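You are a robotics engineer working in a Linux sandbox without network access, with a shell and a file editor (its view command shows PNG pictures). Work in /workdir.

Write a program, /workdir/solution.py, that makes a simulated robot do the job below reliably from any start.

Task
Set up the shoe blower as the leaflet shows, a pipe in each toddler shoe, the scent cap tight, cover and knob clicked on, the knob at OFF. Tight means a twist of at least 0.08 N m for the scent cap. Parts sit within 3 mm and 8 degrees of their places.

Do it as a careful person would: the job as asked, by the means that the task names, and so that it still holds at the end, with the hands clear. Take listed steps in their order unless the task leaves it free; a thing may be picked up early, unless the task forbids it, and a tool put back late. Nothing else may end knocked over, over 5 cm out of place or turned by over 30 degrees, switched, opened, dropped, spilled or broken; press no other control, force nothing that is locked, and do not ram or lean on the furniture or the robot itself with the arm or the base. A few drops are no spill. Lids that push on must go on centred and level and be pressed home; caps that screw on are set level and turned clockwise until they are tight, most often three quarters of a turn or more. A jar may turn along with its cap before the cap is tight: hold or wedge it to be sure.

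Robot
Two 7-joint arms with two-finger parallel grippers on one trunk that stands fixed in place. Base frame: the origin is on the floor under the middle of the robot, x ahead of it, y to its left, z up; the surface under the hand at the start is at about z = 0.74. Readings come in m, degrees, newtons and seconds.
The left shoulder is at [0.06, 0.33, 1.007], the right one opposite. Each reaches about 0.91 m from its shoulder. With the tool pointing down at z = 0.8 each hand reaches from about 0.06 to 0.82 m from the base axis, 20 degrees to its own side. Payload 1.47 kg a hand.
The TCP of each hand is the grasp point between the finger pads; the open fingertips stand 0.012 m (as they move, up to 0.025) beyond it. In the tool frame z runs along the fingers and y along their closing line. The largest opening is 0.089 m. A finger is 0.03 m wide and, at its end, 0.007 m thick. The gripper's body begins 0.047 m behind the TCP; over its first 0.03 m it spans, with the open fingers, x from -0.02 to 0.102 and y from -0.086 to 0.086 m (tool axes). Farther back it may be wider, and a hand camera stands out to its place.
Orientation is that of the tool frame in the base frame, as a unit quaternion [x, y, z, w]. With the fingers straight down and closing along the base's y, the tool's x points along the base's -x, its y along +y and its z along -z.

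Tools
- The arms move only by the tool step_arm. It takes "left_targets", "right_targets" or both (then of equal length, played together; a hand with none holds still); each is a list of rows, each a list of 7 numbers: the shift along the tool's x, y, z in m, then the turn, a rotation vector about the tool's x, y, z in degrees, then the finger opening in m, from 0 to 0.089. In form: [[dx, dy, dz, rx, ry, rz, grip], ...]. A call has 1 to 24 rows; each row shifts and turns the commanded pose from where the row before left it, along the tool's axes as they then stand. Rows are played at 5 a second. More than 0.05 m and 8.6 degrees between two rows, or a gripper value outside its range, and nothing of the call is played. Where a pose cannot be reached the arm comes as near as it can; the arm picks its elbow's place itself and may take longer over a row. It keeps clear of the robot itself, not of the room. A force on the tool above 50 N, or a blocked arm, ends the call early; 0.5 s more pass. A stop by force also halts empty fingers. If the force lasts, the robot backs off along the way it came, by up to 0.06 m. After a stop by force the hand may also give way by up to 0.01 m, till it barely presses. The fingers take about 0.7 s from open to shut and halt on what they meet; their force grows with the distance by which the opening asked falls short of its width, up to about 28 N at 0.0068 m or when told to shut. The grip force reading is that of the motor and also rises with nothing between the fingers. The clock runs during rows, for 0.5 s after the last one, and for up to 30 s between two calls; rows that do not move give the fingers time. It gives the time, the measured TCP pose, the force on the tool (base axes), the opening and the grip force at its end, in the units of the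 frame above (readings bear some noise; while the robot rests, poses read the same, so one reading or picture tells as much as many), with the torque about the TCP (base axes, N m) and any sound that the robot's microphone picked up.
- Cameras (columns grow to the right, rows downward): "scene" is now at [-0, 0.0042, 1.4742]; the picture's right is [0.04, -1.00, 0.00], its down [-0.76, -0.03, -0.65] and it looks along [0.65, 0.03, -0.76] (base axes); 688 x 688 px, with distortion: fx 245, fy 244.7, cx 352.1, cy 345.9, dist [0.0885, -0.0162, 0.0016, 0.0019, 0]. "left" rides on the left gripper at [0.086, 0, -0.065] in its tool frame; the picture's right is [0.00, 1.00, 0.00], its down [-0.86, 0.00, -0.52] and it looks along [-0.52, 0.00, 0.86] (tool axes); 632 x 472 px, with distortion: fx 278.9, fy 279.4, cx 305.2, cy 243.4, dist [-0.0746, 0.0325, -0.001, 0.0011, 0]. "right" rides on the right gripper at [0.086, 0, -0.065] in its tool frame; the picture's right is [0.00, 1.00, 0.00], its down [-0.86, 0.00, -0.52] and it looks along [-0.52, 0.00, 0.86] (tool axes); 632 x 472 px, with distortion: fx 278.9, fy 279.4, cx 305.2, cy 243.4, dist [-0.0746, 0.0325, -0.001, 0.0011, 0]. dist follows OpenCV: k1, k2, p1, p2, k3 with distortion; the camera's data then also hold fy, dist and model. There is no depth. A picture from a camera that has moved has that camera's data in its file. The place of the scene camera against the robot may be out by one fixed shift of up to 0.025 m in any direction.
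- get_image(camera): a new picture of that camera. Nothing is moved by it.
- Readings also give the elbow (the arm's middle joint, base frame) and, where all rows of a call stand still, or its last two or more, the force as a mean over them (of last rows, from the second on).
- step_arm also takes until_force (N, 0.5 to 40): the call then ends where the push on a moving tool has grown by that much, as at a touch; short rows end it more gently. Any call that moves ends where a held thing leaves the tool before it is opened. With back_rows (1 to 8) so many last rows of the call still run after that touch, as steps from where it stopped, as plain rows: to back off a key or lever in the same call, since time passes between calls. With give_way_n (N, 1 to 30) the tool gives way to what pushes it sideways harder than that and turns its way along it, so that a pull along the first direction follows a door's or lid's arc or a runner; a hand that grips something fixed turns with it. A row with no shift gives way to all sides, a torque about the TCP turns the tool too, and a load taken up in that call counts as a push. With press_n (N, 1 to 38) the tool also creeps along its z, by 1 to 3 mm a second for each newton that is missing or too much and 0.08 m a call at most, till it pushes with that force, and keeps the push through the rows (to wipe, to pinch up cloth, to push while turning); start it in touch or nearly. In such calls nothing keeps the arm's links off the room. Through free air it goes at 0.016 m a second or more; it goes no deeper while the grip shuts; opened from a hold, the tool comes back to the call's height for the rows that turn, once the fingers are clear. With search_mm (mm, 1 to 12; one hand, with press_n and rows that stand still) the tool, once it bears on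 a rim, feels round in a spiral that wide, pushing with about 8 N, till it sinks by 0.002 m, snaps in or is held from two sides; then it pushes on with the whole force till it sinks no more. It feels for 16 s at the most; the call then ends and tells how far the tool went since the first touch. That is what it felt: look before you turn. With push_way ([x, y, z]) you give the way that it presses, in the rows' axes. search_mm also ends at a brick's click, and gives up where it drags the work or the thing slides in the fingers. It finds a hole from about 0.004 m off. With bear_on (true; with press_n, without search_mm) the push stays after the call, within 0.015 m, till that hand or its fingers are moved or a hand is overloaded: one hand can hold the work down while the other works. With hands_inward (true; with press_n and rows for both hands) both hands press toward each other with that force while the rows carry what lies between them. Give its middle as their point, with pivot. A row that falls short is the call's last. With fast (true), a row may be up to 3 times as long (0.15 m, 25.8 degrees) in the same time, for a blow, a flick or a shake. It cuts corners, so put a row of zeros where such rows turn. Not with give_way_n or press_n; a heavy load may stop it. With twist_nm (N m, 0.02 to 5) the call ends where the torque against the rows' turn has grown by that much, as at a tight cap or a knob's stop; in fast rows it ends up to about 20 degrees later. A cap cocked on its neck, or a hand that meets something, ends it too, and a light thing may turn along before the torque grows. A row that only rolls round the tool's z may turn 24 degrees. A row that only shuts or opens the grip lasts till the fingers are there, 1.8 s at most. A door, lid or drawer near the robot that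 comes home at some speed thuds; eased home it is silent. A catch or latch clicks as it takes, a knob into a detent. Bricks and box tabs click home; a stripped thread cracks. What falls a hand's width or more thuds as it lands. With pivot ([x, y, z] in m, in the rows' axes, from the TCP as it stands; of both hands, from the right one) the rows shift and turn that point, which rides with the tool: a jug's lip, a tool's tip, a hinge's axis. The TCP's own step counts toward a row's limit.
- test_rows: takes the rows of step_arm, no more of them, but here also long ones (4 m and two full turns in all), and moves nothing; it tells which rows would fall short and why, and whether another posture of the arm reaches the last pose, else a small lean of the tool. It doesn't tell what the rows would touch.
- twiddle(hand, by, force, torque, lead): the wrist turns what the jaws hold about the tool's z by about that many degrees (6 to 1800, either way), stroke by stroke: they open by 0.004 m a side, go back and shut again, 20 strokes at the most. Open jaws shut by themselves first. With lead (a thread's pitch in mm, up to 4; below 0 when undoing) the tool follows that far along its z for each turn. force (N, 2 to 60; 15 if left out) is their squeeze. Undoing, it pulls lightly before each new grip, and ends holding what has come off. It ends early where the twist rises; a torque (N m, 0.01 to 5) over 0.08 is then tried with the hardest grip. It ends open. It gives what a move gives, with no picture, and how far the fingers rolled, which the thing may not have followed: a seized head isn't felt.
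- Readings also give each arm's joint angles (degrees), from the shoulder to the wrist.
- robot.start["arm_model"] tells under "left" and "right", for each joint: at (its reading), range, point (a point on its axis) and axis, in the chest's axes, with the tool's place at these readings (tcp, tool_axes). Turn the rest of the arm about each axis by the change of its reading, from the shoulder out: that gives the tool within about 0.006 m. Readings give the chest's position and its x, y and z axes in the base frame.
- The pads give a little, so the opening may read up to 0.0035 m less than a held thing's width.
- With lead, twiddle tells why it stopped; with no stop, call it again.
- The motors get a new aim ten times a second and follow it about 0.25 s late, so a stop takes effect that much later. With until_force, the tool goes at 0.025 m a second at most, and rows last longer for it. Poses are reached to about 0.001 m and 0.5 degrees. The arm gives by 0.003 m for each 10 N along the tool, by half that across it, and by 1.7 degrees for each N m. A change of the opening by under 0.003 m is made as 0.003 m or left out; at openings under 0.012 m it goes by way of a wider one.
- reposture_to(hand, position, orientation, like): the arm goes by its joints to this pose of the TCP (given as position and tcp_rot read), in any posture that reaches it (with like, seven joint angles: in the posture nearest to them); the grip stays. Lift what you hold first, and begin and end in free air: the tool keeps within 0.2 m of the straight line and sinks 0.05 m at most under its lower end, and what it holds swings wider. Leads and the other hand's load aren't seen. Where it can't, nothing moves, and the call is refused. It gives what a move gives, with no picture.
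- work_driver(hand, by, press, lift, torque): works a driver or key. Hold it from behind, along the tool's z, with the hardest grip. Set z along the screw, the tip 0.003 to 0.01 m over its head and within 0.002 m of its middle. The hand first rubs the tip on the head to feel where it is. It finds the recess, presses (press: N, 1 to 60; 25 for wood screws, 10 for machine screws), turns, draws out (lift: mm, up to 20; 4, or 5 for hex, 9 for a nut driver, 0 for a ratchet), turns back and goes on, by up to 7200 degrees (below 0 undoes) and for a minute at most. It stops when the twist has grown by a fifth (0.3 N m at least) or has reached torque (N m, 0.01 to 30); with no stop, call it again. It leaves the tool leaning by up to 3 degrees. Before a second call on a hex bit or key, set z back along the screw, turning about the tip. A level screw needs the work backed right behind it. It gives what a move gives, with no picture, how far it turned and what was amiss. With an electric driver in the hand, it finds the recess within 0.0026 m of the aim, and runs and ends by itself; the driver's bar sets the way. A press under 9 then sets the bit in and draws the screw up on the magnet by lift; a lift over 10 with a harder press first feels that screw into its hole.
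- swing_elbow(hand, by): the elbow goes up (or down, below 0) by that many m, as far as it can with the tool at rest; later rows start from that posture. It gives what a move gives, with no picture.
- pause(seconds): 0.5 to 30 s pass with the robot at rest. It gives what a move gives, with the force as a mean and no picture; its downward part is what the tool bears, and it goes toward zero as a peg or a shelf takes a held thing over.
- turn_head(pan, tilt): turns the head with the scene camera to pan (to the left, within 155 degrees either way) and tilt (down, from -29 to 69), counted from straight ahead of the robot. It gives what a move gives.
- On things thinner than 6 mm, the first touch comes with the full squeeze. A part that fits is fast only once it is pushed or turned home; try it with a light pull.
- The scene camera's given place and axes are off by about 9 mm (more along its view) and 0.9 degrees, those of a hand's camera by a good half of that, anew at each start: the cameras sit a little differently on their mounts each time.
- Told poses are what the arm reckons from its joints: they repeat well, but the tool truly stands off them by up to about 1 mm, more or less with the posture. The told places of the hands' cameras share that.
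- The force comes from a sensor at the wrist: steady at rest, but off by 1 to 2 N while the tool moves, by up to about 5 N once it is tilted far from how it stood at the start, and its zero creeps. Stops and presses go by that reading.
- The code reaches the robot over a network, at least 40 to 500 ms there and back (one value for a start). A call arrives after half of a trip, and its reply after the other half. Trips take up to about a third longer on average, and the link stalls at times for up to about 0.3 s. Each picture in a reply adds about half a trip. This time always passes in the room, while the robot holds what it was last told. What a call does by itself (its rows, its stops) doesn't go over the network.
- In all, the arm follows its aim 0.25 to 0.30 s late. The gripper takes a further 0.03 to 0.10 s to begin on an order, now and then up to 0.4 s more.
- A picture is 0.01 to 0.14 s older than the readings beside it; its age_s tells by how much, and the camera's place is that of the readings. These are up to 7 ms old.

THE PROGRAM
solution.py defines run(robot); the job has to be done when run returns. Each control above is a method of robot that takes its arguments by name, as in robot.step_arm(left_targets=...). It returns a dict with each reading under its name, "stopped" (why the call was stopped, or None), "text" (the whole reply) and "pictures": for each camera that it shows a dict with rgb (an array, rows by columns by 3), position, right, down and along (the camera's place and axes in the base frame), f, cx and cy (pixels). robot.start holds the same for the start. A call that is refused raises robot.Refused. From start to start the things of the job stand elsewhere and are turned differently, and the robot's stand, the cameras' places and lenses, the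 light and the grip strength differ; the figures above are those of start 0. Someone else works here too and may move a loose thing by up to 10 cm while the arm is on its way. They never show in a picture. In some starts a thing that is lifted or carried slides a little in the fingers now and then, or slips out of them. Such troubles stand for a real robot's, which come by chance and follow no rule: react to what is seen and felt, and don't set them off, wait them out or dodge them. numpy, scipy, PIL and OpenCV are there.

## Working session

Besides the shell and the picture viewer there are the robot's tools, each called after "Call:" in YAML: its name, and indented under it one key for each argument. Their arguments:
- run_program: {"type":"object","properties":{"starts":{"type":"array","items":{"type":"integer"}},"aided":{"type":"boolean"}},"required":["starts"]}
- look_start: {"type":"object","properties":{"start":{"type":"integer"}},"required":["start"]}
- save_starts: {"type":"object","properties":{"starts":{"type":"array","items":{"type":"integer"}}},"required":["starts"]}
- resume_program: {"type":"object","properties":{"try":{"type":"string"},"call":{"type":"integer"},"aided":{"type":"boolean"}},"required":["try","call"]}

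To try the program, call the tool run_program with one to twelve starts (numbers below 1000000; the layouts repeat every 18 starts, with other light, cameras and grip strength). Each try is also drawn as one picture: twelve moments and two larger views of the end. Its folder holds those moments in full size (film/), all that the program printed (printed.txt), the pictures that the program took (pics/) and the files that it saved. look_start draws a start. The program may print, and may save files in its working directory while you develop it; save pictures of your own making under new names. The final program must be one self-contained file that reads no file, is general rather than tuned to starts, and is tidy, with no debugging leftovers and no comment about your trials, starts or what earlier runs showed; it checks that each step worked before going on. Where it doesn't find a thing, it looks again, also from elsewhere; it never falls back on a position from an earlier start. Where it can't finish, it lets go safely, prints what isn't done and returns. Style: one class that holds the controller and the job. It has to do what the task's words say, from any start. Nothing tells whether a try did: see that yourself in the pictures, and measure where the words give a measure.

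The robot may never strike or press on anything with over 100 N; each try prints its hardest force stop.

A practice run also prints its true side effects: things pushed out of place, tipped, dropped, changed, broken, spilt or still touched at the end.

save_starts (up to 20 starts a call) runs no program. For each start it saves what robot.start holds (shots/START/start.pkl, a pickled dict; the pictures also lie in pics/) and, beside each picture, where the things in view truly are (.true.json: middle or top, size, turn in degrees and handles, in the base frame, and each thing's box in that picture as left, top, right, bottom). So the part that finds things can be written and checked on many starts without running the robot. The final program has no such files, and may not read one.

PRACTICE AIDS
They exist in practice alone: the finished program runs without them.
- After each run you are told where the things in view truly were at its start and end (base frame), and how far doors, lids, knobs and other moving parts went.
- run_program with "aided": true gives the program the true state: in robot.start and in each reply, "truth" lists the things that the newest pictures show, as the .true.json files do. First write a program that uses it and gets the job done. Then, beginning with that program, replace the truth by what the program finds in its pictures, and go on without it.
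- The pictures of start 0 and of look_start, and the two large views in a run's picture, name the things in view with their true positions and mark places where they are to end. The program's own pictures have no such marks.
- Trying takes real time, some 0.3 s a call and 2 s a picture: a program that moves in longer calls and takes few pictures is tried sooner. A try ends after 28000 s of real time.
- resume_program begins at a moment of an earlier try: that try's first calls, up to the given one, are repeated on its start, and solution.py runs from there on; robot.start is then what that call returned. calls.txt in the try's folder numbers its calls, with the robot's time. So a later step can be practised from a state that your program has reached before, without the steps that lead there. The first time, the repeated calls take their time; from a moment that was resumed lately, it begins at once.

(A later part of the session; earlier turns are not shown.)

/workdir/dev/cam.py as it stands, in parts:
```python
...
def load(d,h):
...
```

Call:
run_program:
  starts: [108,109,110,111,112,113]

```text
start 108: the program ran to its end; ended at 1725 s after 1216 calls; force stops 0; side effects: none; picture: runs/023_start108/film.png
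truly, at the start (base frame, m): riser tube middle [0.653, -0.205, 0.773], turned -90.0 degrees; air pipe middle [0.759, -0.205, 0.789], turned -90.0 degrees; riser tube middle [0.653, -0.263, 0.773], turned -90.0 degrees; air pipe middle [0.759, -0.263, 0.789], turned -90.0 degrees; riser tube middle [0.653, -0.321, 0.773], turned -90.0 degrees; air pipe middle [0.759, -0.321, 0.789], turned -90.0 degrees; riser tube middle [0.653, -0.379, 0.773], turned -90.0 degrees; air pipe middle [0.722, -0.451, 0.756], turned 90.0 degrees; air filter middle [0.593, -0.342, 0.77], turned -90.0 degrees; scent cartridge middle [0.59, -0.205, 0.769], turned -90.0 degrees; red toddler shoe middle [0.546, 0.399, 0.778], turned -78.0 degrees; red toddler shoe middle [0.724, 0.423, 0.778], turned -84.0 degrees; blue toddler shoe middle [0.634, 0.418, 0.778], turned -85.0 degrees; blue toddler shoe middle [0.828, 0.419, 0.778], turned -79.0 degrees; filter cover middle [0.53, -0.342, 0.762], turned -90.0 degrees; scent cap middle [0.488, -0.173, 0.759], turned -176.0 degrees
truly, at the end (base frame, m): riser tube middle [0.711, 0.218, 0.811], turned -112.0 degrees; air pipe middle [0.669, 0.014, 0.825], turned -90.0 degrees; riser tube middle [0.711, -0.082, 0.811], turned -88.0 degrees; air pipe middle [0.669, 0.123, 0.825], turned -90.0 degrees; riser tube middle [0.711, 0.013, 0.811], turned -79.0 degrees; air pipe middle [0.669, 0.218, 0.824], turned -89.0 degrees; riser tube middle [0.711, 0.123, 0.811], turned -136.0 degrees; air pipe middle [0.669, -0.08, 0.824], turned -92.0 degrees; red toddler shoe middle [0.591, 0.218, 0.776], turned -180.0 degrees; red toddler shoe middle [0.589, 0.123, 0.776], turned 180.0 degrees; blue toddler shoe middle [0.589, -0.082, 0.776], turned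 180.0 degrees; blue toddler shoe middle [0.59, 0.012, 0.776], turned -179.0 degrees; filter cover middle [0.774, 0.193, 0.819], turned -90.0 degrees; scent cap middle [0.774, 0.048, 0.816], turned 138.0 degrees; timer knob middle [0.774, -0.072, 0.796], turned -90.0 degrees; folded grey shorts middle [0.424, -0.728, 0.764], turned -89.0 degrees
The shoe blower is set up.

start 109: the program ran to its end; ended at 1700 s after 1135 calls; force stops 0; side effects: none; picture: runs/023_start109/film.png
truly, at the start (base frame, m): riser tube middle [0.603, -0.205, 0.773], turned -90.0 degrees; air pipe middle [0.709, -0.205, 0.789], turned -90.0 degrees; riser tube middle [0.603, -0.263, 0.773], turned -90.0 degrees; air pipe middle [0.709, -0.263, 0.789], turned -90.0 degrees; riser tube middle [0.598, -0.334, 0.773], turned -160.0 degrees; air pipe middle [0.709, -0.321, 0.789], turned -90.0 degrees; riser tube middle [0.582, -0.383, 0.773], turned 172.0 degrees; air pipe middle [0.709, -0.379, 0.789], turned -90.0 degrees; air filter middle [0.543, -0.342, 0.77], turned -90.0 degrees; scent cartridge middle [0.507, -0.325, 0.769], turned -98.0 degrees; red toddler shoe middle [0.463, 0.403, 0.778], turned 27.0 degrees; red toddler shoe middle [0.697, 0.47, 0.778], turned 89.0 degrees; blue toddler shoe middle [0.594, 0.412, 0.778], turned -94.0 degrees; blue toddler shoe middle [0.816, 0.467, 0.778], turned 59.0 degrees; filter cover middle [0.436, -0.341, 0.76], turned 58.0 degrees; scent cap middle [0.444, -0.231, 0.762], turned -153.0 degrees
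truly, at the end (base frame, m): riser tube middle [0.66, 0.218, 0.811], turned -121.0 degrees; air pipe middle [0.619, -0.082, 0.825], turned -90.0 degrees; riser tube middle [0.661, 0.123, 0.811], turned -87.0 degrees; air pipe middle [0.619, 0.013, 0.824], turned -90.0 degrees; riser tube middle [0.661, -0.082, 0.811], turned -135.0 degrees; air pipe middle [0.618, 0.124, 0.824], turned -90.0 degrees; riser tube middle [0.661, 0.013, 0.811], turned 152.0 degrees; air pipe middle [0.618, 0.218, 0.824], turned -90.0 degrees; red toddler shoe middle [0.539, 0.123, 0.776], turned -179.0 degrees; red toddler shoe middle [0.539, 0.218, 0.776], turned 180.0 degrees; blue toddler shoe middle [0.538, -0.082, 0.776], turned -180.0 degrees; blue toddler shoe middle [0.538, 0.014, 0.776], turned 180.0 degrees; filter cover middle [0.724, 0.193, 0.819], turned 90.0 degrees; scent cap middle [0.724, 0.048, 0.816], turned 117.0 degrees; timer knob middle [0.724, -0.072, 0.796], turned -90.0 degrees; draining board middle [0.638, 0.407, 0.744], turned -91.0 degrees
riser: it isn't where it was
The shoe blower is set up.

start 110: the program ran to its end; ended at 1810 s after 1280 calls; force stops 0; side effects: none; picture: runs/023_start110/film.png
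truly, at the start (base frame, m): riser tube middle [0.581, -0.184, 0.773], turned -171.0 degrees; air pipe middle [0.709, -0.205, 0.789], turned -90.0 degrees; riser tube middle [0.603, -0.263, 0.773], turned -90.0 degrees; air pipe middle [0.709, -0.263, 0.789], turned -90.0 degrees; riser tube middle [0.603, -0.321, 0.773], turned -90.0 degrees; air pipe middle [0.709, -0.321, 0.789], turned -90.0 degrees; riser tube middle [0.603, -0.379, 0.773], turned -90.0 degrees; air pipe middle [0.666, -0.464, 0.753], turned -85.0 degrees; air filter middle [0.543, -0.342, 0.77], turned -90.0 degrees; scent cartridge middle [0.522, -0.176, 0.769], turned -122.0 degrees; red toddler shoe middle [0.445, 0.408, 0.778], turned 2.0 degrees; red toddler shoe middle [0.664, 0.418, 0.778], turned 89.0 degrees; blue toddler shoe middle [0.585, 0.41, 0.778], turned -93.0 degrees; blue toddler shoe middle [0.796, 0.415, 0.778], turned 88.0 degrees; filter cover middle [0.318, -0.359, 0.754], turned 34.0 degrees; scent cap middle [0.46, -0.27, 0.763], turned 180.0 degrees
truly, at the end (base frame, m): riser tube middle [0.661, 0.218, 0.811], turned 116.0 degrees; air pipe middle [0.619, 0.012, 0.824], turned -89.0 degrees; riser tube middle [0.661, -0.082, 0.811], turned 107.0 degrees; air pipe middle [0.619, 0.124, 0.824], turned -91.0 degrees; riser tube middle [0.661, 0.013, 0.811], turned -67.0 degrees; air pipe middle [0.619, 0.219, 0.824], turned -92.0 degrees; riser tube middle [0.661, 0.124, 0.811], turned -144.0 degrees; air pipe middle [0.619, -0.082, 0.825], turned -90.0 degrees; red toddler shoe middle [0.539, 0.124, 0.776], turned 180.0 degrees; red toddler shoe middle [0.54, 0.218, 0.776], turned -180.0 degrees; blue toddler shoe middle [0.538, -0.082, 0.776], turned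 180.0 degrees; blue toddler shoe middle [0.539, 0.013, 0.776], turned 180.0 degrees; filter cover middle [0.724, 0.193, 0.819], turned 90.0 degrees; scent cap middle [0.724, 0.048, 0.816], turned 54.0 degrees; timer knob middle [0.724, -0.072, 0.796], turned -92.0 degrees; draining board middle [0.63, 0.406, 0.744], turned -90.0 degrees
cover: it isn't where it was
pipe: it doesn't go in
The shoe blower is set up.

start 111: the program ran to its end; ended at 1557 s after 1171 calls; force stops 0; side effects: none; picture: runs/023_start111/film.png
truly, at the start (base frame, m): riser tube middle [0.603, -0.105, 0.773], turned -90.0 degrees; air pipe middle [0.709, -0.105, 0.789], turned -90.0 degrees; riser tube middle [0.603, -0.163, 0.773], turned -90.0 degrees; air pipe middle [0.709, -0.163, 0.789], turned -90.0 degrees; riser tube middle [0.603, -0.221, 0.773], turned -90.0 degrees; air pipe middle [0.709, -0.221, 0.789], turned -90.0 degrees; riser tube middle [0.603, -0.279, 0.773], turned -90.0 degrees; air pipe middle [0.709, -0.279, 0.789], turned -90.0 degrees; air filter middle [0.543, -0.242, 0.77], turned -90.0 degrees; scent cartridge middle [0.521, -0.055, 0.756], turned 5.0 degrees; red toddler shoe middle [0.457, 0.513, 0.778], turned -36.0 degrees; red toddler shoe middle [0.686, 0.527, 0.778], turned -86.0 degrees; blue toddler shoe middle [0.595, 0.525, 0.778], turned -87.0 degrees; blue toddler shoe middle [0.823, 0.587, 0.777], turned -55.0 degrees; filter cover middle [0.423, -0.232, 0.754], turned 92.0 degrees; scent cap middle [0.438, -0.141, 0.76], turned 125.0 degrees
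truly, at the end (base frame, m): riser tube middle [0.661, 0.318, 0.811], turned -142.0 degrees; air pipe middle [0.619, 0.317, 0.824], turned -88.0 degrees; riser tube middle [0.661, 0.223, 0.811], turned -159.0 degrees; air pipe middle [0.619, 0.018, 0.825], turned -90.0 degrees; riser tube middle [0.661, 0.113, 0.811], turned -71.0 degrees; air pipe middle [0.619, 0.113, 0.825], turned -90.0 degrees; riser tube middle [0.661, 0.018, 0.811], turned -135.0 degrees; air pipe middle [0.619, 0.225, 0.824], turned -92.0 degrees; red toddler shoe middle [0.539, 0.224, 0.776], turned -180.0 degrees; red toddler shoe middle [0.538, 0.318, 0.776], turned 180.0 degrees; blue toddler shoe middle [0.538, 0.019, 0.776], turned -180.0 degrees; blue toddler shoe middle [0.539, 0.114, 0.776], turned -180.0 degrees; filter cover middle [0.724, 0.293, 0.819], turned -90.0 degrees; scent cap middle [0.724, 0.148, 0.816], turned 32.0 degrees; timer knob middle [0.724, 0.028, 0.796], turned -91.0 degrees; folded grey shorts middle [0.374, -0.628, 0.764], turned -89.0 degrees
The shoe blower is set up.

start 112: the program ran to its end; ended at 1966 s after 1236 calls; force stops 0; side effects: none; picture: runs/023_start112/film.png
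truly, at the start (base frame, m): riser tube middle [0.603, -0.105, 0.773], turned -90.0 degrees; air pipe middle [0.709, -0.105, 0.789], turned -90.0 degrees; riser tube middle [0.603, -0.163, 0.773], turned -90.0 degrees; air pipe middle [0.709, -0.163, 0.789], turned -90.0 degrees; riser tube middle [0.603, -0.221, 0.773], turned -90.0 degrees; air pipe middle [0.709, -0.221, 0.789], turned -90.0 degrees; riser tube middle [0.603, -0.279, 0.773], turned -90.0 degrees; air pipe middle [0.709, -0.279, 0.789], turned -90.0 degrees; air filter middle [0.543, -0.242, 0.77], turned -90.0 degrees; scent cartridge middle [0.54, -0.105, 0.769], turned -90.0 degrees; red toddler shoe middle [0.503, 0.504, 0.778], turned -87.0 degrees; red toddler shoe middle [0.683, 0.501, 0.778], turned -93.0 degrees; blue toddler shoe middle [0.593, 0.51, 0.778], turned -94.0 degrees; blue toddler shoe middle [0.775, 0.597, 0.778], turned 98.0 degrees; filter cover middle [0.399, -0.227, 0.754], turned 3.0 degrees; scent cap middle [0.483, -0.121, 0.763], turned 162.0 degrees
truly, at the end (base frame, m): riser tube middle [0.661, 0.318, 0.811], turned -109.0 degrees; air pipe middle [0.619, 0.319, 0.825], turned -90.0 degrees; riser tube middle [0.661, 0.224, 0.811], turned -174.0 degrees; air pipe middle [0.619, 0.112, 0.825], turned -88.0 degrees; riser tube middle [0.661, 0.113, 0.811], turned -103.0 degrees; air pipe middle [0.619, 0.018, 0.825], turned -90.0 degrees; riser tube middle [0.661, 0.018, 0.811], turned -80.0 degrees; air pipe middle [0.619, 0.224, 0.824], turned -90.0 degrees; red toddler shoe middle [0.539, 0.319, 0.776], turned 178.0 degrees; red toddler shoe middle [0.539, 0.224, 0.776], turned -180.0 degrees; blue toddler shoe middle [0.538, 0.018, 0.776], turned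 180.0 degrees; blue toddler shoe middle [0.539, 0.115, 0.776], turned 178.0 degrees; filter cover middle [0.724, 0.293, 0.819], turned -90.0 degrees; scent cap middle [0.724, 0.148, 0.816], turned 67.0 degrees; timer knob middle [0.724, 0.028, 0.796], turned -88.0 degrees; folded grey shorts middle [0.374, -0.628, 0.764], turned -89.0 degrees
cartridge: it isn't where it was
pipe: it doesn't go in
pipe: it isn't where it was
The shoe blower is set up.

start 113: the program ran to its end; ended at 1324 s after 1059 calls; force stops 0; side effects: none; picture: runs/023_start113/film.png
truly, at the start (base frame, m): riser tube middle [0.603, -0.155, 0.773], turned -90.0 degrees; air pipe middle [0.709, -0.155, 0.789], turned -90.0 degrees; riser tube middle [0.603, -0.213, 0.773], turned -90.0 degrees; air pipe middle [0.709, -0.213, 0.789], turned -90.0 degrees; riser tube middle [0.603, -0.271, 0.773], turned -90.0 degrees; air pipe middle [0.709, -0.271, 0.789], turned -90.0 degrees; riser tube middle [0.603, -0.329, 0.773], turned -90.0 degrees; air pipe middle [0.709, -0.329, 0.789], turned -90.0 degrees; air filter middle [0.543, -0.292, 0.77], turned -90.0 degrees; scent cartridge middle [0.54, -0.155, 0.769], turned -90.0 degrees; red toddler shoe middle [0.474, 0.441, 0.778], turned -80.0 degrees; red toddler shoe middle [0.637, 0.544, 0.778], turned 100.0 degrees; blue toddler shoe middle [0.563, 0.458, 0.778], turned -87.0 degrees; blue toddler shoe middle [0.742, 0.477, 0.778], turned -79.0 degrees; filter cover middle [0.285, -0.228, 0.754], turned -150.0 degrees; scent cap middle [0.439, -0.202, 0.76], turned -51.0 degrees
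truly, at the end (base frame, m): riser tube middle [0.661, 0.268, 0.811], turned -134.0 degrees; air pipe middle [0.619, 0.268, 0.825], turned -89.0 degrees; riser tube middle [0.661, 0.173, 0.811], turned -96.0 degrees; air pipe middle [0.619, -0.031, 0.824], turned -91.0 degrees; riser tube middle [0.661, -0.032, 0.811], turned -70.0 degrees; air pipe middle [0.619, 0.063, 0.824], turned -89.0 degrees; riser tube middle [0.661, 0.063, 0.811], turned -117.0 degrees; air pipe middle [0.618, 0.173, 0.825], turned -90.0 degrees; red toddler shoe middle [0.539, 0.174, 0.776], turned 180.0 degrees; red toddler shoe middle [0.539, 0.268, 0.776], turned -180.0 degrees; blue toddler shoe middle [0.538, -0.033, 0.776], turned -180.0 degrees; blue toddler shoe middle [0.538, 0.062, 0.776], turned -180.0 degrees; filter cover middle [0.724, 0.243, 0.819], turned 90.0 degrees; scent cap middle [0.724, 0.098, 0.816], turned -54.0 degrees; timer knob middle [0.724, -0.022, 0.796], turned -89.0 degrees; folded grey shorts middle [0.374, -0.678, 0.764], turned -89.0 degrees
The shoe blower is set up.
```

```bash
cd /workdir; ls runs/023_start108 runs/023_start108/pics | tail -22; grep -c "" runs/023_start108/calls.txt; tail -5 runs/023_start108/calls.txt | cut -c1-200; cat > dev/last.py <<'EOF'
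import sys,glob
from PIL import Image, ImageDraw
ds=sorted(glob.glob('/workdir/runs/%s_*'%sys.argv[1])); k=[int(a) for a in sys.argv[2:]] or [-1]; W,H=632*2//3,472*2//3
ims=[(d,sorted(glob.glob(d+'/pics/*.png'),key=lambda f:int(f.split('/')[-1].split('_')[0]))[i]) for d in ds for i in k]; cols=3 if len(k)==1 else 4
out=Image.new('RGB',(W*cols,H*-(-len(ims)//cols)))
for n,(d,f) in enumerate(ims):
    im=Image.open(f).convert('RGB').rotate(180).resize((W,H),Image.LANCZOS); ImageDraw.Draw(im).text((3,3),d.split('_')[-1]+' '+f.split('/')[-1],fill=(255,255,0)); out.paste(im,(n%cols*W,n//cols*H))
out.save('/workdir/v/a.png')
EOF
python3 dev/last.py 023 -1 -3
```

```text
919_left.json
919_left.png
926_right.json
926_right.png
931_right.json
931_right.png
934_right.json
934_right.png
947_right.json
947_right.png
954_right.json
954_right.png
967_right.json
967_right.png
971_left.json
971_left.png
979_right.json
979_right.png
984_right.json
984_right.png
990_right.json
990_right.png
1216
1212 1717.0 s reposture_to
1213 1718.0 s reposture_to
1214 1719.3 s pause
1215 1719.5 s get_image
1216 1724.9 s reposture_to
```

View /workdir/v/a.png

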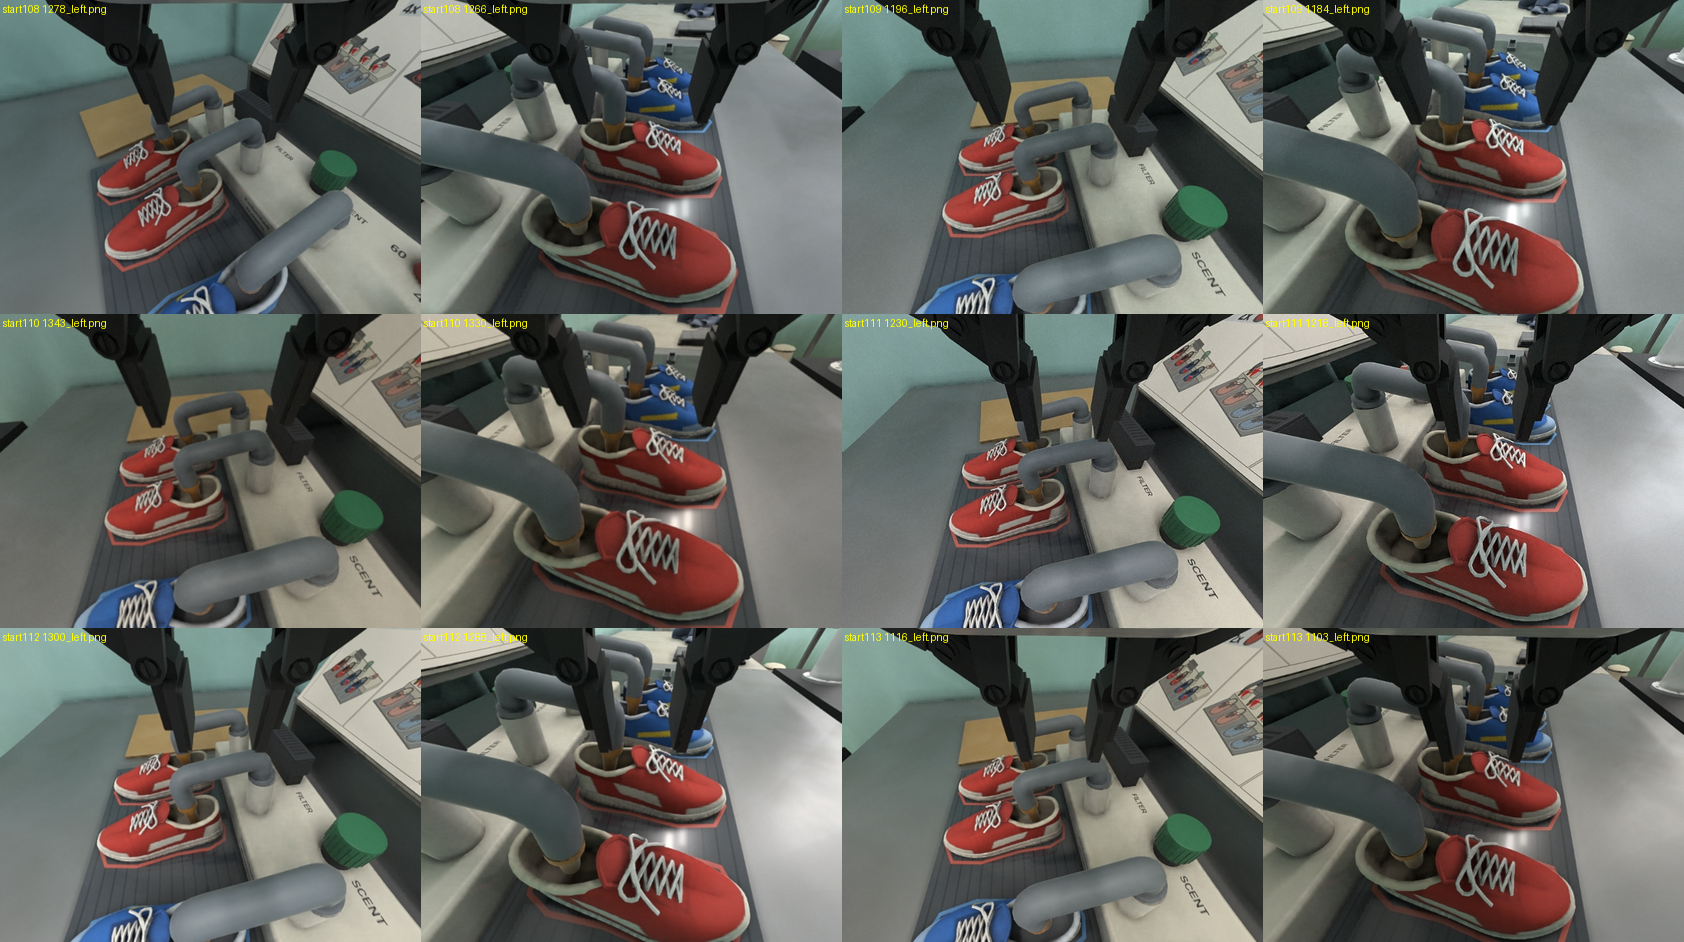

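```bash
cd /workdir; python3 - <<'EOF'
import pickle,glob
for d in sorted(glob.glob('runs/021_*')):
    p=pickle.load(open(sorted(glob.glob(d+'/p[0-9]*.pkl'))[-1],'rb'))
    print(d[-7:],[(k['name'].split()[-1][:5],k['tilt']) for k in p['truth'] if k['name'].split()[-1] in('pipe','tube','knob','cap','cover')])
print([k for k in p['truth'] if 'pipe' in k['name']][0]); print([k for k in p['truth'] if 'knob' in k['name']]); print([k['name'] for k in p['truth']])
EOF
```

```text
start76 [('tube', 4), ('pipe', 10), ('tube', 4), ('pipe', 8), ('tube', 4), ('pipe', 10), ('tube', 4), ('pipe', 9), ('cover', 0), ('cap', 0)]
start77 [('tube', 4), ('pipe', 9), ('tube', 4), ('pipe', 10), ('tube', 4), ('pipe', 8), ('tube', 4), ('pipe', 9), ('cover', 0), ('cap', 0)]
start78 [('tube', 4), ('pipe', 9), ('tube', 4), ('pipe', 10), ('tube', 4), ('pipe', 9), ('tube', 4), ('pipe', 9), ('cover', 0), ('cap', 0)]
start80 [('tube', 4), ('pipe', 10), ('tube', 4), ('pipe', 10), ('tube', 4), ('pipe', 9), ('tube', 4), ('pipe', 8), ('cover', 0), ('cap', 0)]
start84 [('tube', 4), ('pipe', 9), ('tube', 4), ('pipe', 10), ('tube', 4), ('pipe', 10), ('tube', 4), ('pipe', 9), ('cover', 0), ('cap', 0)]
start88 [('tube', 4), ('pipe', 9), ('tube', 4), ('pipe', 8), ('tube', 4), ('pipe', 8), ('tube', 4), ('pipe', 10), ('cover', 0), ('cap', 0)]
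{'name': 'air pipe', 'centre': [0.619, -0.081, 0.824], 'size': [0.028, 0.11, 0.082], 'yaw': -90.0, 'tilt': 9, 'foot_top_z': [0.775, 0.874]}
[]
['riser tube', 'air pipe', 'riser tube', 'air pipe', 'riser tube', 'air pipe', 'riser tube', 'air pipe', 'air filter', 'scent cartridge', 'red toddler shoe', 'red toddler shoe', 'blue toddler shoe', 'blue toddler shoe', 'filter cover', 'scent cap']
```

Call:
run_program:
  starts: [114,115,116,117,118,119]

```text
start 114: the program ran to its end; ended at 1482 s after 1091 calls; force stops 0; side effects: none; picture: runs/024_start114/film.png
truly, at the start (base frame, m): riser tube middle [0.603, -0.155, 0.773], turned -90.0 degrees; air pipe middle [0.709, -0.155, 0.789], turned -90.0 degrees; riser tube middle [0.603, -0.213, 0.773], turned -90.0 degrees; air pipe middle [0.709, -0.213, 0.789], turned -90.0 degrees; riser tube middle [0.603, -0.271, 0.773], turned -90.0 degrees; air pipe middle [0.709, -0.271, 0.789], turned -90.0 degrees; riser tube middle [0.603, -0.329, 0.773], turned -90.0 degrees; air pipe middle [0.709, -0.329, 0.789], turned -90.0 degrees; air filter middle [0.511, -0.306, 0.77], turned 97.0 degrees; scent cartridge middle [0.556, -0.159, 0.769], turned -152.0 degrees; red toddler shoe middle [0.445, 0.471, 0.778], turned 122.0 degrees; red toddler shoe middle [0.659, 0.466, 0.778], turned -88.0 degrees; blue toddler shoe middle [0.569, 0.468, 0.778], turned -89.0 degrees; blue toddler shoe middle [0.763, 0.537, 0.778], turned 95.0 degrees; filter cover middle [0.395, -0.276, 0.754], turned 84.0 degrees; scent cap middle [0.48, -0.19, 0.763], turned 90.0 degrees
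truly, at the end (base frame, m): riser tube middle [0.661, 0.268, 0.811], turned -123.0 degrees; air pipe middle [0.619, 0.268, 0.824], turned -90.0 degrees; riser tube middle [0.661, 0.173, 0.811], turned -87.0 degrees; air pipe middle [0.619, -0.032, 0.825], turned -90.0 degrees; riser tube middle [0.661, -0.032, 0.811], turned -16.0 degrees; air pipe middle [0.619, 0.063, 0.824], turned -89.0 degrees; riser tube middle [0.661, 0.064, 0.811], turned -114.0 degrees; air pipe middle [0.619, 0.176, 0.824], turned -94.0 degrees; red toddler shoe middle [0.539, 0.174, 0.776], turned -177.0 degrees; red toddler shoe middle [0.538, 0.268, 0.776], turned 180.0 degrees; blue toddler shoe middle [0.538, -0.032, 0.776], turned 180.0 degrees; blue toddler shoe middle [0.539, 0.064, 0.776], turned 179.0 degrees; filter cover middle [0.724, 0.243, 0.819], turned 90.0 degrees; scent cap middle [0.724, 0.098, 0.816], turned 29.0 degrees; timer knob middle [0.724, -0.022, 0.796], turned -89.0 degrees; folded grey shorts middle [0.374, -0.678, 0.764], turned -89.0 degrees
The shoe blower is set up.

start 115: the program ran to its end; ended at 1439 s after 1063 calls; force stops 0; side effects: none; picture: runs/024_start115/film.png
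truly, at the start (base frame, m): riser tube middle [0.593, -0.155, 0.773], turned 127.0 degrees; air pipe middle [0.769, -0.134, 0.771], turned 94.0 degrees; riser tube middle [0.603, -0.213, 0.773], turned -90.0 degrees; air pipe middle [0.709, -0.213, 0.789], turned -90.0 degrees; riser tube middle [0.603, -0.271, 0.773], turned -90.0 degrees; air pipe middle [0.709, -0.271, 0.789], turned -90.0 degrees; riser tube middle [0.584, -0.318, 0.773], turned -166.0 degrees; air pipe middle [0.762, -0.327, 0.771], turned 107.0 degrees; air filter middle [0.543, -0.292, 0.77], turned -90.0 degrees; scent cartridge middle [0.51, -0.105, 0.755], turned -128.0 degrees; red toddler shoe middle [0.464, 0.428, 0.778], turned -85.0 degrees; red toddler shoe middle [0.672, 0.495, 0.778], turned -93.0 degrees; blue toddler shoe middle [0.585, 0.46, 0.778], turned -93.0 degrees; blue toddler shoe middle [0.79, 0.422, 0.778], turned -129.0 degrees; filter cover middle [0.48, -0.292, 0.762], turned -90.0 degrees; scent cap middle [0.441, -0.196, 0.761], turned -58.0 degrees
truly, at the end (base frame, m): riser tube middle [0.661, 0.268, 0.811], turned 102.0 degrees; air pipe middle [0.619, -0.03, 0.824], turned -92.0 degrees; riser tube middle [0.661, 0.173, 0.811], turned -89.0 degrees; air pipe middle [0.619, 0.173, 0.824], turned -90.0 degrees; riser tube middle [0.661, 0.063, 0.811], turned -112.0 degrees; air pipe middle [0.619, 0.268, 0.825], turned -90.0 degrees; riser tube middle [0.661, -0.032, 0.811], turned 177.0 degrees; air pipe middle [0.619, 0.063, 0.824], turned -89.0 degrees; red toddler shoe middle [0.54, 0.268, 0.776], turned -179.0 degrees; red toddler shoe middle [0.539, 0.174, 0.776], turned 180.0 degrees; blue toddler shoe middle [0.539, -0.032, 0.776], turned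 -180.0 degrees; blue toddler shoe middle [0.539, 0.062, 0.776], turned -179.0 degrees; filter cover middle [0.724, 0.243, 0.819], turned -90.0 degrees; scent cap middle [0.724, 0.098, 0.816], turned -131.0 degrees; timer knob middle [0.724, -0.022, 0.796], turned -90.0 degrees; folded grey shorts middle [0.374, -0.678, 0.764], turned -89.0 degrees
The shoe blower is set up.

start 116: the program ran to its end; ended at 1508 s after 1130 calls; force stops 0; side effects: none; picture: runs/024_start116/film.png
truly, at the start (base frame, m): riser tube middle [0.653, -0.155, 0.773], turned -90.0 degrees; air pipe middle [0.759, -0.155, 0.789], turned -90.0 degrees; riser tube middle [0.653, -0.213, 0.773], turned -90.0 degrees; air pipe middle [0.759, -0.213, 0.789], turned -90.0 degrees; riser tube middle [0.653, -0.271, 0.773], turned -90.0 degrees; air pipe middle [0.759, -0.271, 0.789], turned -90.0 degrees; riser tube middle [0.653, -0.329, 0.773], turned -90.0 degrees; air pipe middle [0.759, -0.329, 0.789], turned -90.0 degrees; air filter middle [0.593, -0.292, 0.77], turned -90.0 degrees; scent cartridge middle [0.59, -0.155, 0.769], turned -90.0 degrees; red toddler shoe middle [0.554, 0.44, 0.778], turned -84.0 degrees; red toddler shoe middle [0.734, 0.445, 0.778], turned -90.0 degrees; blue toddler shoe middle [0.644, 0.451, 0.778], turned -91.0 degrees; blue toddler shoe middle [0.852, 0.503, 0.778], turned 46.0 degrees; filter cover middle [0.53, -0.292, 0.762], turned -90.0 degrees; scent cap middle [0.531, -0.137, 0.763], turned 156.0 degrees
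truly, at the end (base frame, m): riser tube middle [0.711, 0.269, 0.811], turned -83.0 degrees; air pipe middle [0.669, 0.268, 0.824], turned -89.0 degrees; riser tube middle [0.711, 0.173, 0.811], turned -70.0 degrees; air pipe middle [0.669, -0.032, 0.825], turned -90.0 degrees; riser tube middle [0.711, 0.063, 0.811], turned -102.0 degrees; air pipe middle [0.669, 0.064, 0.825], turned -90.0 degrees; riser tube middle [0.711, -0.032, 0.811], turned -106.0 degrees; air pipe middle [0.669, 0.174, 0.825], turned -91.0 degrees; red toddler shoe middle [0.589, 0.268, 0.776], turned -180.0 degrees; red toddler shoe middle [0.589, 0.173, 0.776], turned -180.0 degrees; blue toddler shoe middle [0.59, -0.032, 0.776], turned 180.0 degrees; blue toddler shoe middle [0.59, 0.063, 0.776], turned 180.0 degrees; filter cover middle [0.774, 0.243, 0.819], turned -90.0 degrees; scent cap middle [0.774, 0.098, 0.816], turned 17.0 degrees; timer knob middle [0.774, -0.022, 0.796], turned -89.0 degrees; folded grey shorts middle [0.424, -0.678, 0.764], turned -89.0 degrees
cartridge: it isn't where it was
The shoe blower is set up.

start 117: the program ran to its end; ended at 1572 s after 1253 calls; force stops 0; side effects: none; picture: runs/024_start117/film.png
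truly, at the start (base frame, m): riser tube middle [0.603, -0.205, 0.773], turned -90.0 degrees; air pipe middle [0.709, -0.205, 0.789], turned -90.0 degrees; riser tube middle [0.603, -0.263, 0.773], turned -90.0 degrees; air pipe middle [0.709, -0.263, 0.789], turned -90.0 degrees; riser tube middle [0.603, -0.321, 0.773], turned -90.0 degrees; air pipe middle [0.709, -0.321, 0.789], turned -90.0 degrees; riser tube middle [0.603, -0.379, 0.773], turned -90.0 degrees; air pipe middle [0.709, -0.379, 0.789], turned -90.0 degrees; air filter middle [0.543, -0.342, 0.77], turned -90.0 degrees; scent cartridge middle [0.523, -0.153, 0.756], turned 178.0 degrees; red toddler shoe middle [0.495, 0.402, 0.778], turned -86.0 degrees; red toddler shoe middle [0.697, 0.505, 0.778], turned -81.0 degrees; blue toddler shoe middle [0.585, 0.41, 0.778], turned -93.0 degrees; blue toddler shoe middle [0.8, 0.489, 0.778], turned 89.0 degrees; filter cover middle [0.438, -0.361, 0.761], turned -43.0 degrees; scent cap middle [0.44, -0.242, 0.761], turned -89.0 degrees
truly, at the end (base frame, m): riser tube middle [0.661, 0.219, 0.811], turned -137.0 degrees; air pipe middle [0.619, -0.082, 0.825], turned -90.0 degrees; riser tube middle [0.66, 0.123, 0.811], turned -151.0 degrees; air pipe middle [0.618, 0.013, 0.824], turned -90.0 degrees; riser tube middle [0.66, 0.013, 0.811], turned -61.0 degrees; air pipe middle [0.618, 0.123, 0.824], turned -89.0 degrees; riser tube middle [0.661, -0.082, 0.811], turned -49.0 degrees; air pipe middle [0.619, 0.218, 0.825], turned -90.0 degrees; red toddler shoe middle [0.538, 0.125, 0.776], turned 180.0 degrees; red toddler shoe middle [0.538, 0.219, 0.776], turned 180.0 degrees; blue toddler shoe middle [0.539, -0.082, 0.776], turned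 -180.0 degrees; blue toddler shoe middle [0.539, 0.013, 0.776], turned 180.0 degrees; filter cover middle [0.724, 0.193, 0.819], turned -90.0 degrees; scent cap middle [0.724, 0.048, 0.816], turned 175.0 degrees; timer knob middle [0.724, -0.072, 0.796], turned -91.0 degrees; draining board middle [0.63, 0.406, 0.744], turned -90.0 degrees
cartridge: the fingers met something
riser: it isn't where it was
The shoe blower is set up.

start 118: the program ran to its end; ended at 1441 s after 1067 calls; force stops 0; side effects: none; picture: runs/024_start118/film.png
truly, at the start (base frame, m): riser tube middle [0.603, -0.105, 0.773], turned -90.0 degrees; air pipe middle [0.709, -0.105, 0.789], turned -90.0 degrees; riser tube middle [0.603, -0.163, 0.773], turned -90.0 degrees; air pipe middle [0.709, -0.163, 0.789], turned -90.0 degrees; riser tube middle [0.603, -0.221, 0.773], turned -90.0 degrees; air pipe middle [0.709, -0.221, 0.789], turned -90.0 degrees; riser tube middle [0.603, -0.279, 0.773], turned -90.0 degrees; air pipe middle [0.709, -0.279, 0.789], turned -90.0 degrees; air filter middle [0.543, -0.242, 0.77], turned -90.0 degrees; scent cartridge middle [0.556, -0.055, 0.755], turned -22.0 degrees; red toddler shoe middle [0.495, 0.502, 0.778], turned -86.0 degrees; red toddler shoe middle [0.675, 0.502, 0.778], turned -92.0 degrees; blue toddler shoe middle [0.585, 0.51, 0.778], turned -93.0 degrees; blue toddler shoe middle [0.805, 0.585, 0.778], turned -158.0 degrees; filter cover middle [0.467, -0.261, 0.762], turned 52.0 degrees; scent cap middle [0.48, -0.14, 0.763], turned 90.0 degrees
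truly, at the end (base frame, m): riser tube middle [0.661, 0.318, 0.811], turned -108.0 degrees; air pipe middle [0.619, 0.319, 0.825], turned -90.0 degrees; riser tube middle [0.66, 0.223, 0.811], turned -150.0 degrees; air pipe middle [0.619, 0.018, 0.825], turned -89.0 degrees; riser tube middle [0.661, 0.018, 0.811], turned -69.0 degrees; air pipe middle [0.618, 0.113, 0.824], turned -89.0 degrees; riser tube middle [0.66, 0.114, 0.811], turned -84.0 degrees; air pipe middle [0.618, 0.223, 0.824], turned -89.0 degrees; red toddler shoe middle [0.539, 0.319, 0.776], turned 180.0 degrees; red toddler shoe middle [0.539, 0.223, 0.776], turned -180.0 degrees; blue toddler shoe middle [0.539, 0.018, 0.776], turned -180.0 degrees; blue toddler shoe middle [0.539, 0.114, 0.776], turned 180.0 degrees; filter cover middle [0.724, 0.293, 0.819], turned 90.0 degrees; scent cap middle [0.724, 0.148, 0.816], turned -28.0 degrees; timer knob middle [0.724, 0.028, 0.796], turned -92.0 degrees; folded grey shorts middle [0.374, -0.628, 0.764], turned -89.0 degrees
The shoe blower is set up.

start 119: the program ran to its end; ended at 1737 s after 1142 calls; force stops 0; side effects: none; picture: runs/024_start119/film.png
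truly, at the start (base frame, m): riser tube middle [0.653, -0.205, 0.773], turned -90.0 degrees; air pipe middle [0.759, -0.205, 0.789], turned -90.0 degrees; riser tube middle [0.653, -0.263, 0.773], turned -90.0 degrees; air pipe middle [0.759, -0.263, 0.789], turned -90.0 degrees; riser tube middle [0.653, -0.33, 0.773], turned 107.0 degrees; air pipe middle [0.759, -0.321, 0.789], turned -90.0 degrees; riser tube middle [0.653, -0.379, 0.773], turned -90.0 degrees; air pipe middle [0.804, -0.394, 0.767], turned 130.0 degrees; air filter middle [0.593, -0.342, 0.77], turned -90.0 degrees; scent cartridge middle [0.57, -0.178, 0.769], turned 18.0 degrees; red toddler shoe middle [0.519, 0.386, 0.778], turned 134.0 degrees; red toddler shoe middle [0.731, 0.426, 0.778], turned -90.0 degrees; blue toddler shoe middle [0.641, 0.431, 0.778], turned -91.0 degrees; blue toddler shoe middle [0.821, 0.436, 0.778], turned -83.0 degrees; filter cover middle [0.53, -0.342, 0.762], turned -90.0 degrees; scent cap middle [0.483, -0.221, 0.759], turned 122.0 degrees
truly, at the end (base frame, m): riser tube middle [0.711, 0.218, 0.811], turned -123.0 degrees; air pipe middle [0.669, 0.014, 0.824], turned -90.0 degrees; riser tube middle [0.711, 0.014, 0.811], turned -84.0 degrees; air pipe middle [0.669, 0.124, 0.825], turned -91.0 degrees; riser tube middle [0.711, -0.082, 0.811], turned 103.0 degrees; air pipe middle [0.669, 0.218, 0.824], turned -91.0 degrees; riser tube middle [0.711, 0.123, 0.811], turned -133.0 degrees; air pipe middle [0.669, -0.084, 0.825], turned -87.0 degrees; red toddler shoe middle [0.589, 0.219, 0.776], turned -180.0 degrees; red toddler shoe middle [0.588, 0.123, 0.776], turned -180.0 degrees; blue toddler shoe middle [0.588, -0.083, 0.776], turned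 -179.0 degrees; blue toddler shoe middle [0.59, 0.012, 0.776], turned -179.0 degrees; filter cover middle [0.774, 0.193, 0.819], turned -90.0 degrees; scent cap middle [0.774, 0.048, 0.816], turned 46.0 degrees; timer knob middle [0.774, -0.072, 0.796], turned -87.0 degrees; folded grey shorts middle [0.424, -0.728, 0.764], turned -89.0 degrees
The shoe blower is set up.
```

```bash
cd /workdir; ls runs | head -40 | tr '\n' ' '; grep -n -i "pipe\|riser" dev/e8.py dev/e9.py dev/e10.py | cut -c1-220 | head -40; cat start0/pics/000_scene.json | head -c 1500
```

```text
002_start1 003_start0 004_start3 005_start0 006_start1 006_start11 006_start2 006_start7 007_start18 007_start21 007_start23 007_start26 007_start27 007_start30 007_start31 007_start32 007_start33 007_start35 008_start16 009_start16 010_start16 011_start16 011_start4 011_start7 012_start16 012_start4 012_start5 013_start0 013_start4 014_start16 014_start4 015_start16 015_start4 016_start0 016_start11 016_start16 016_start3 016_start4 016_start7 017_start7 dev/e8.py:10:    if O[1] > 0.15:   # knob, riser, pipe
dev/e8.py:16:        c = np.array(x.t('riser', O + [-0.059, -0.273, 0])['centre'])
dev/e8.py:20:        ramp(h); leave(h, 0.05); x.tell(h, 'riser')
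dev/e8.py:22:        x.pick(h, hold_at(p + [-0.010, 0, -0.010], 0, 15, 0.020), 0.04, 0.08); x.tell(h, 'pipe')
dev/e8.py:24:        x.jump(h, shift(0, 0, 0.04) @ T); x.go(h, shift(0, 0, 0.004) @ T); x.tell(h, 'pipe')
dev/e8.py:25:        ramp(h); x.tell(h, 'pipe', 'riser'); leave(h, 0.05); x.tell(h, 'pipe', 'riser')
dev/e9.py:26:        c = np.array(x.t('riser', O + [-0.059, -0.273, 0])['centre'])
dev/e9.py:31:        leave(h, 0.05); x.tell(h, 'riser')
dev/e9.py:40:        x.pick(h, hold_at(p + [-0.020, 0, -0.010], 0, 15, 0.020), 0.04, 0.08); x.tell(h, 'pipe')
dev/e9.py:42:        x.jump(h, shift(0, 0, 0.04) @ T); x.go(h, shift(0, 0, 0.004) @ T); x.tell(h, 'pipe')
dev/e9.py:43:        ramp(h, (3, 6)); x.tell(h, 'pipe', 'riser'); leave(h, 0.05); x.tell(h, 'pipe', 'riser', 'blue')
dev/e9.py:45:        robot.pause(seconds=20); x.tell(h, 'pipe', 'riser', 'blue')
{"position": [-0.0, 0.0042, 1.4742], "right": [0.0413, -0.9991, 0.0], "down": [-0.7589, -0.0314, -0.6505], "along": [0.6499, 0.0269, -0.7595], "f": 245.0, "cx": 352.1, "cy": 345.9, "fy": 244.7, "dist": [0.0885, -0.0162, 0.0016, 0.0019, 0], "model": "radial", "age_s": 0.03}
```

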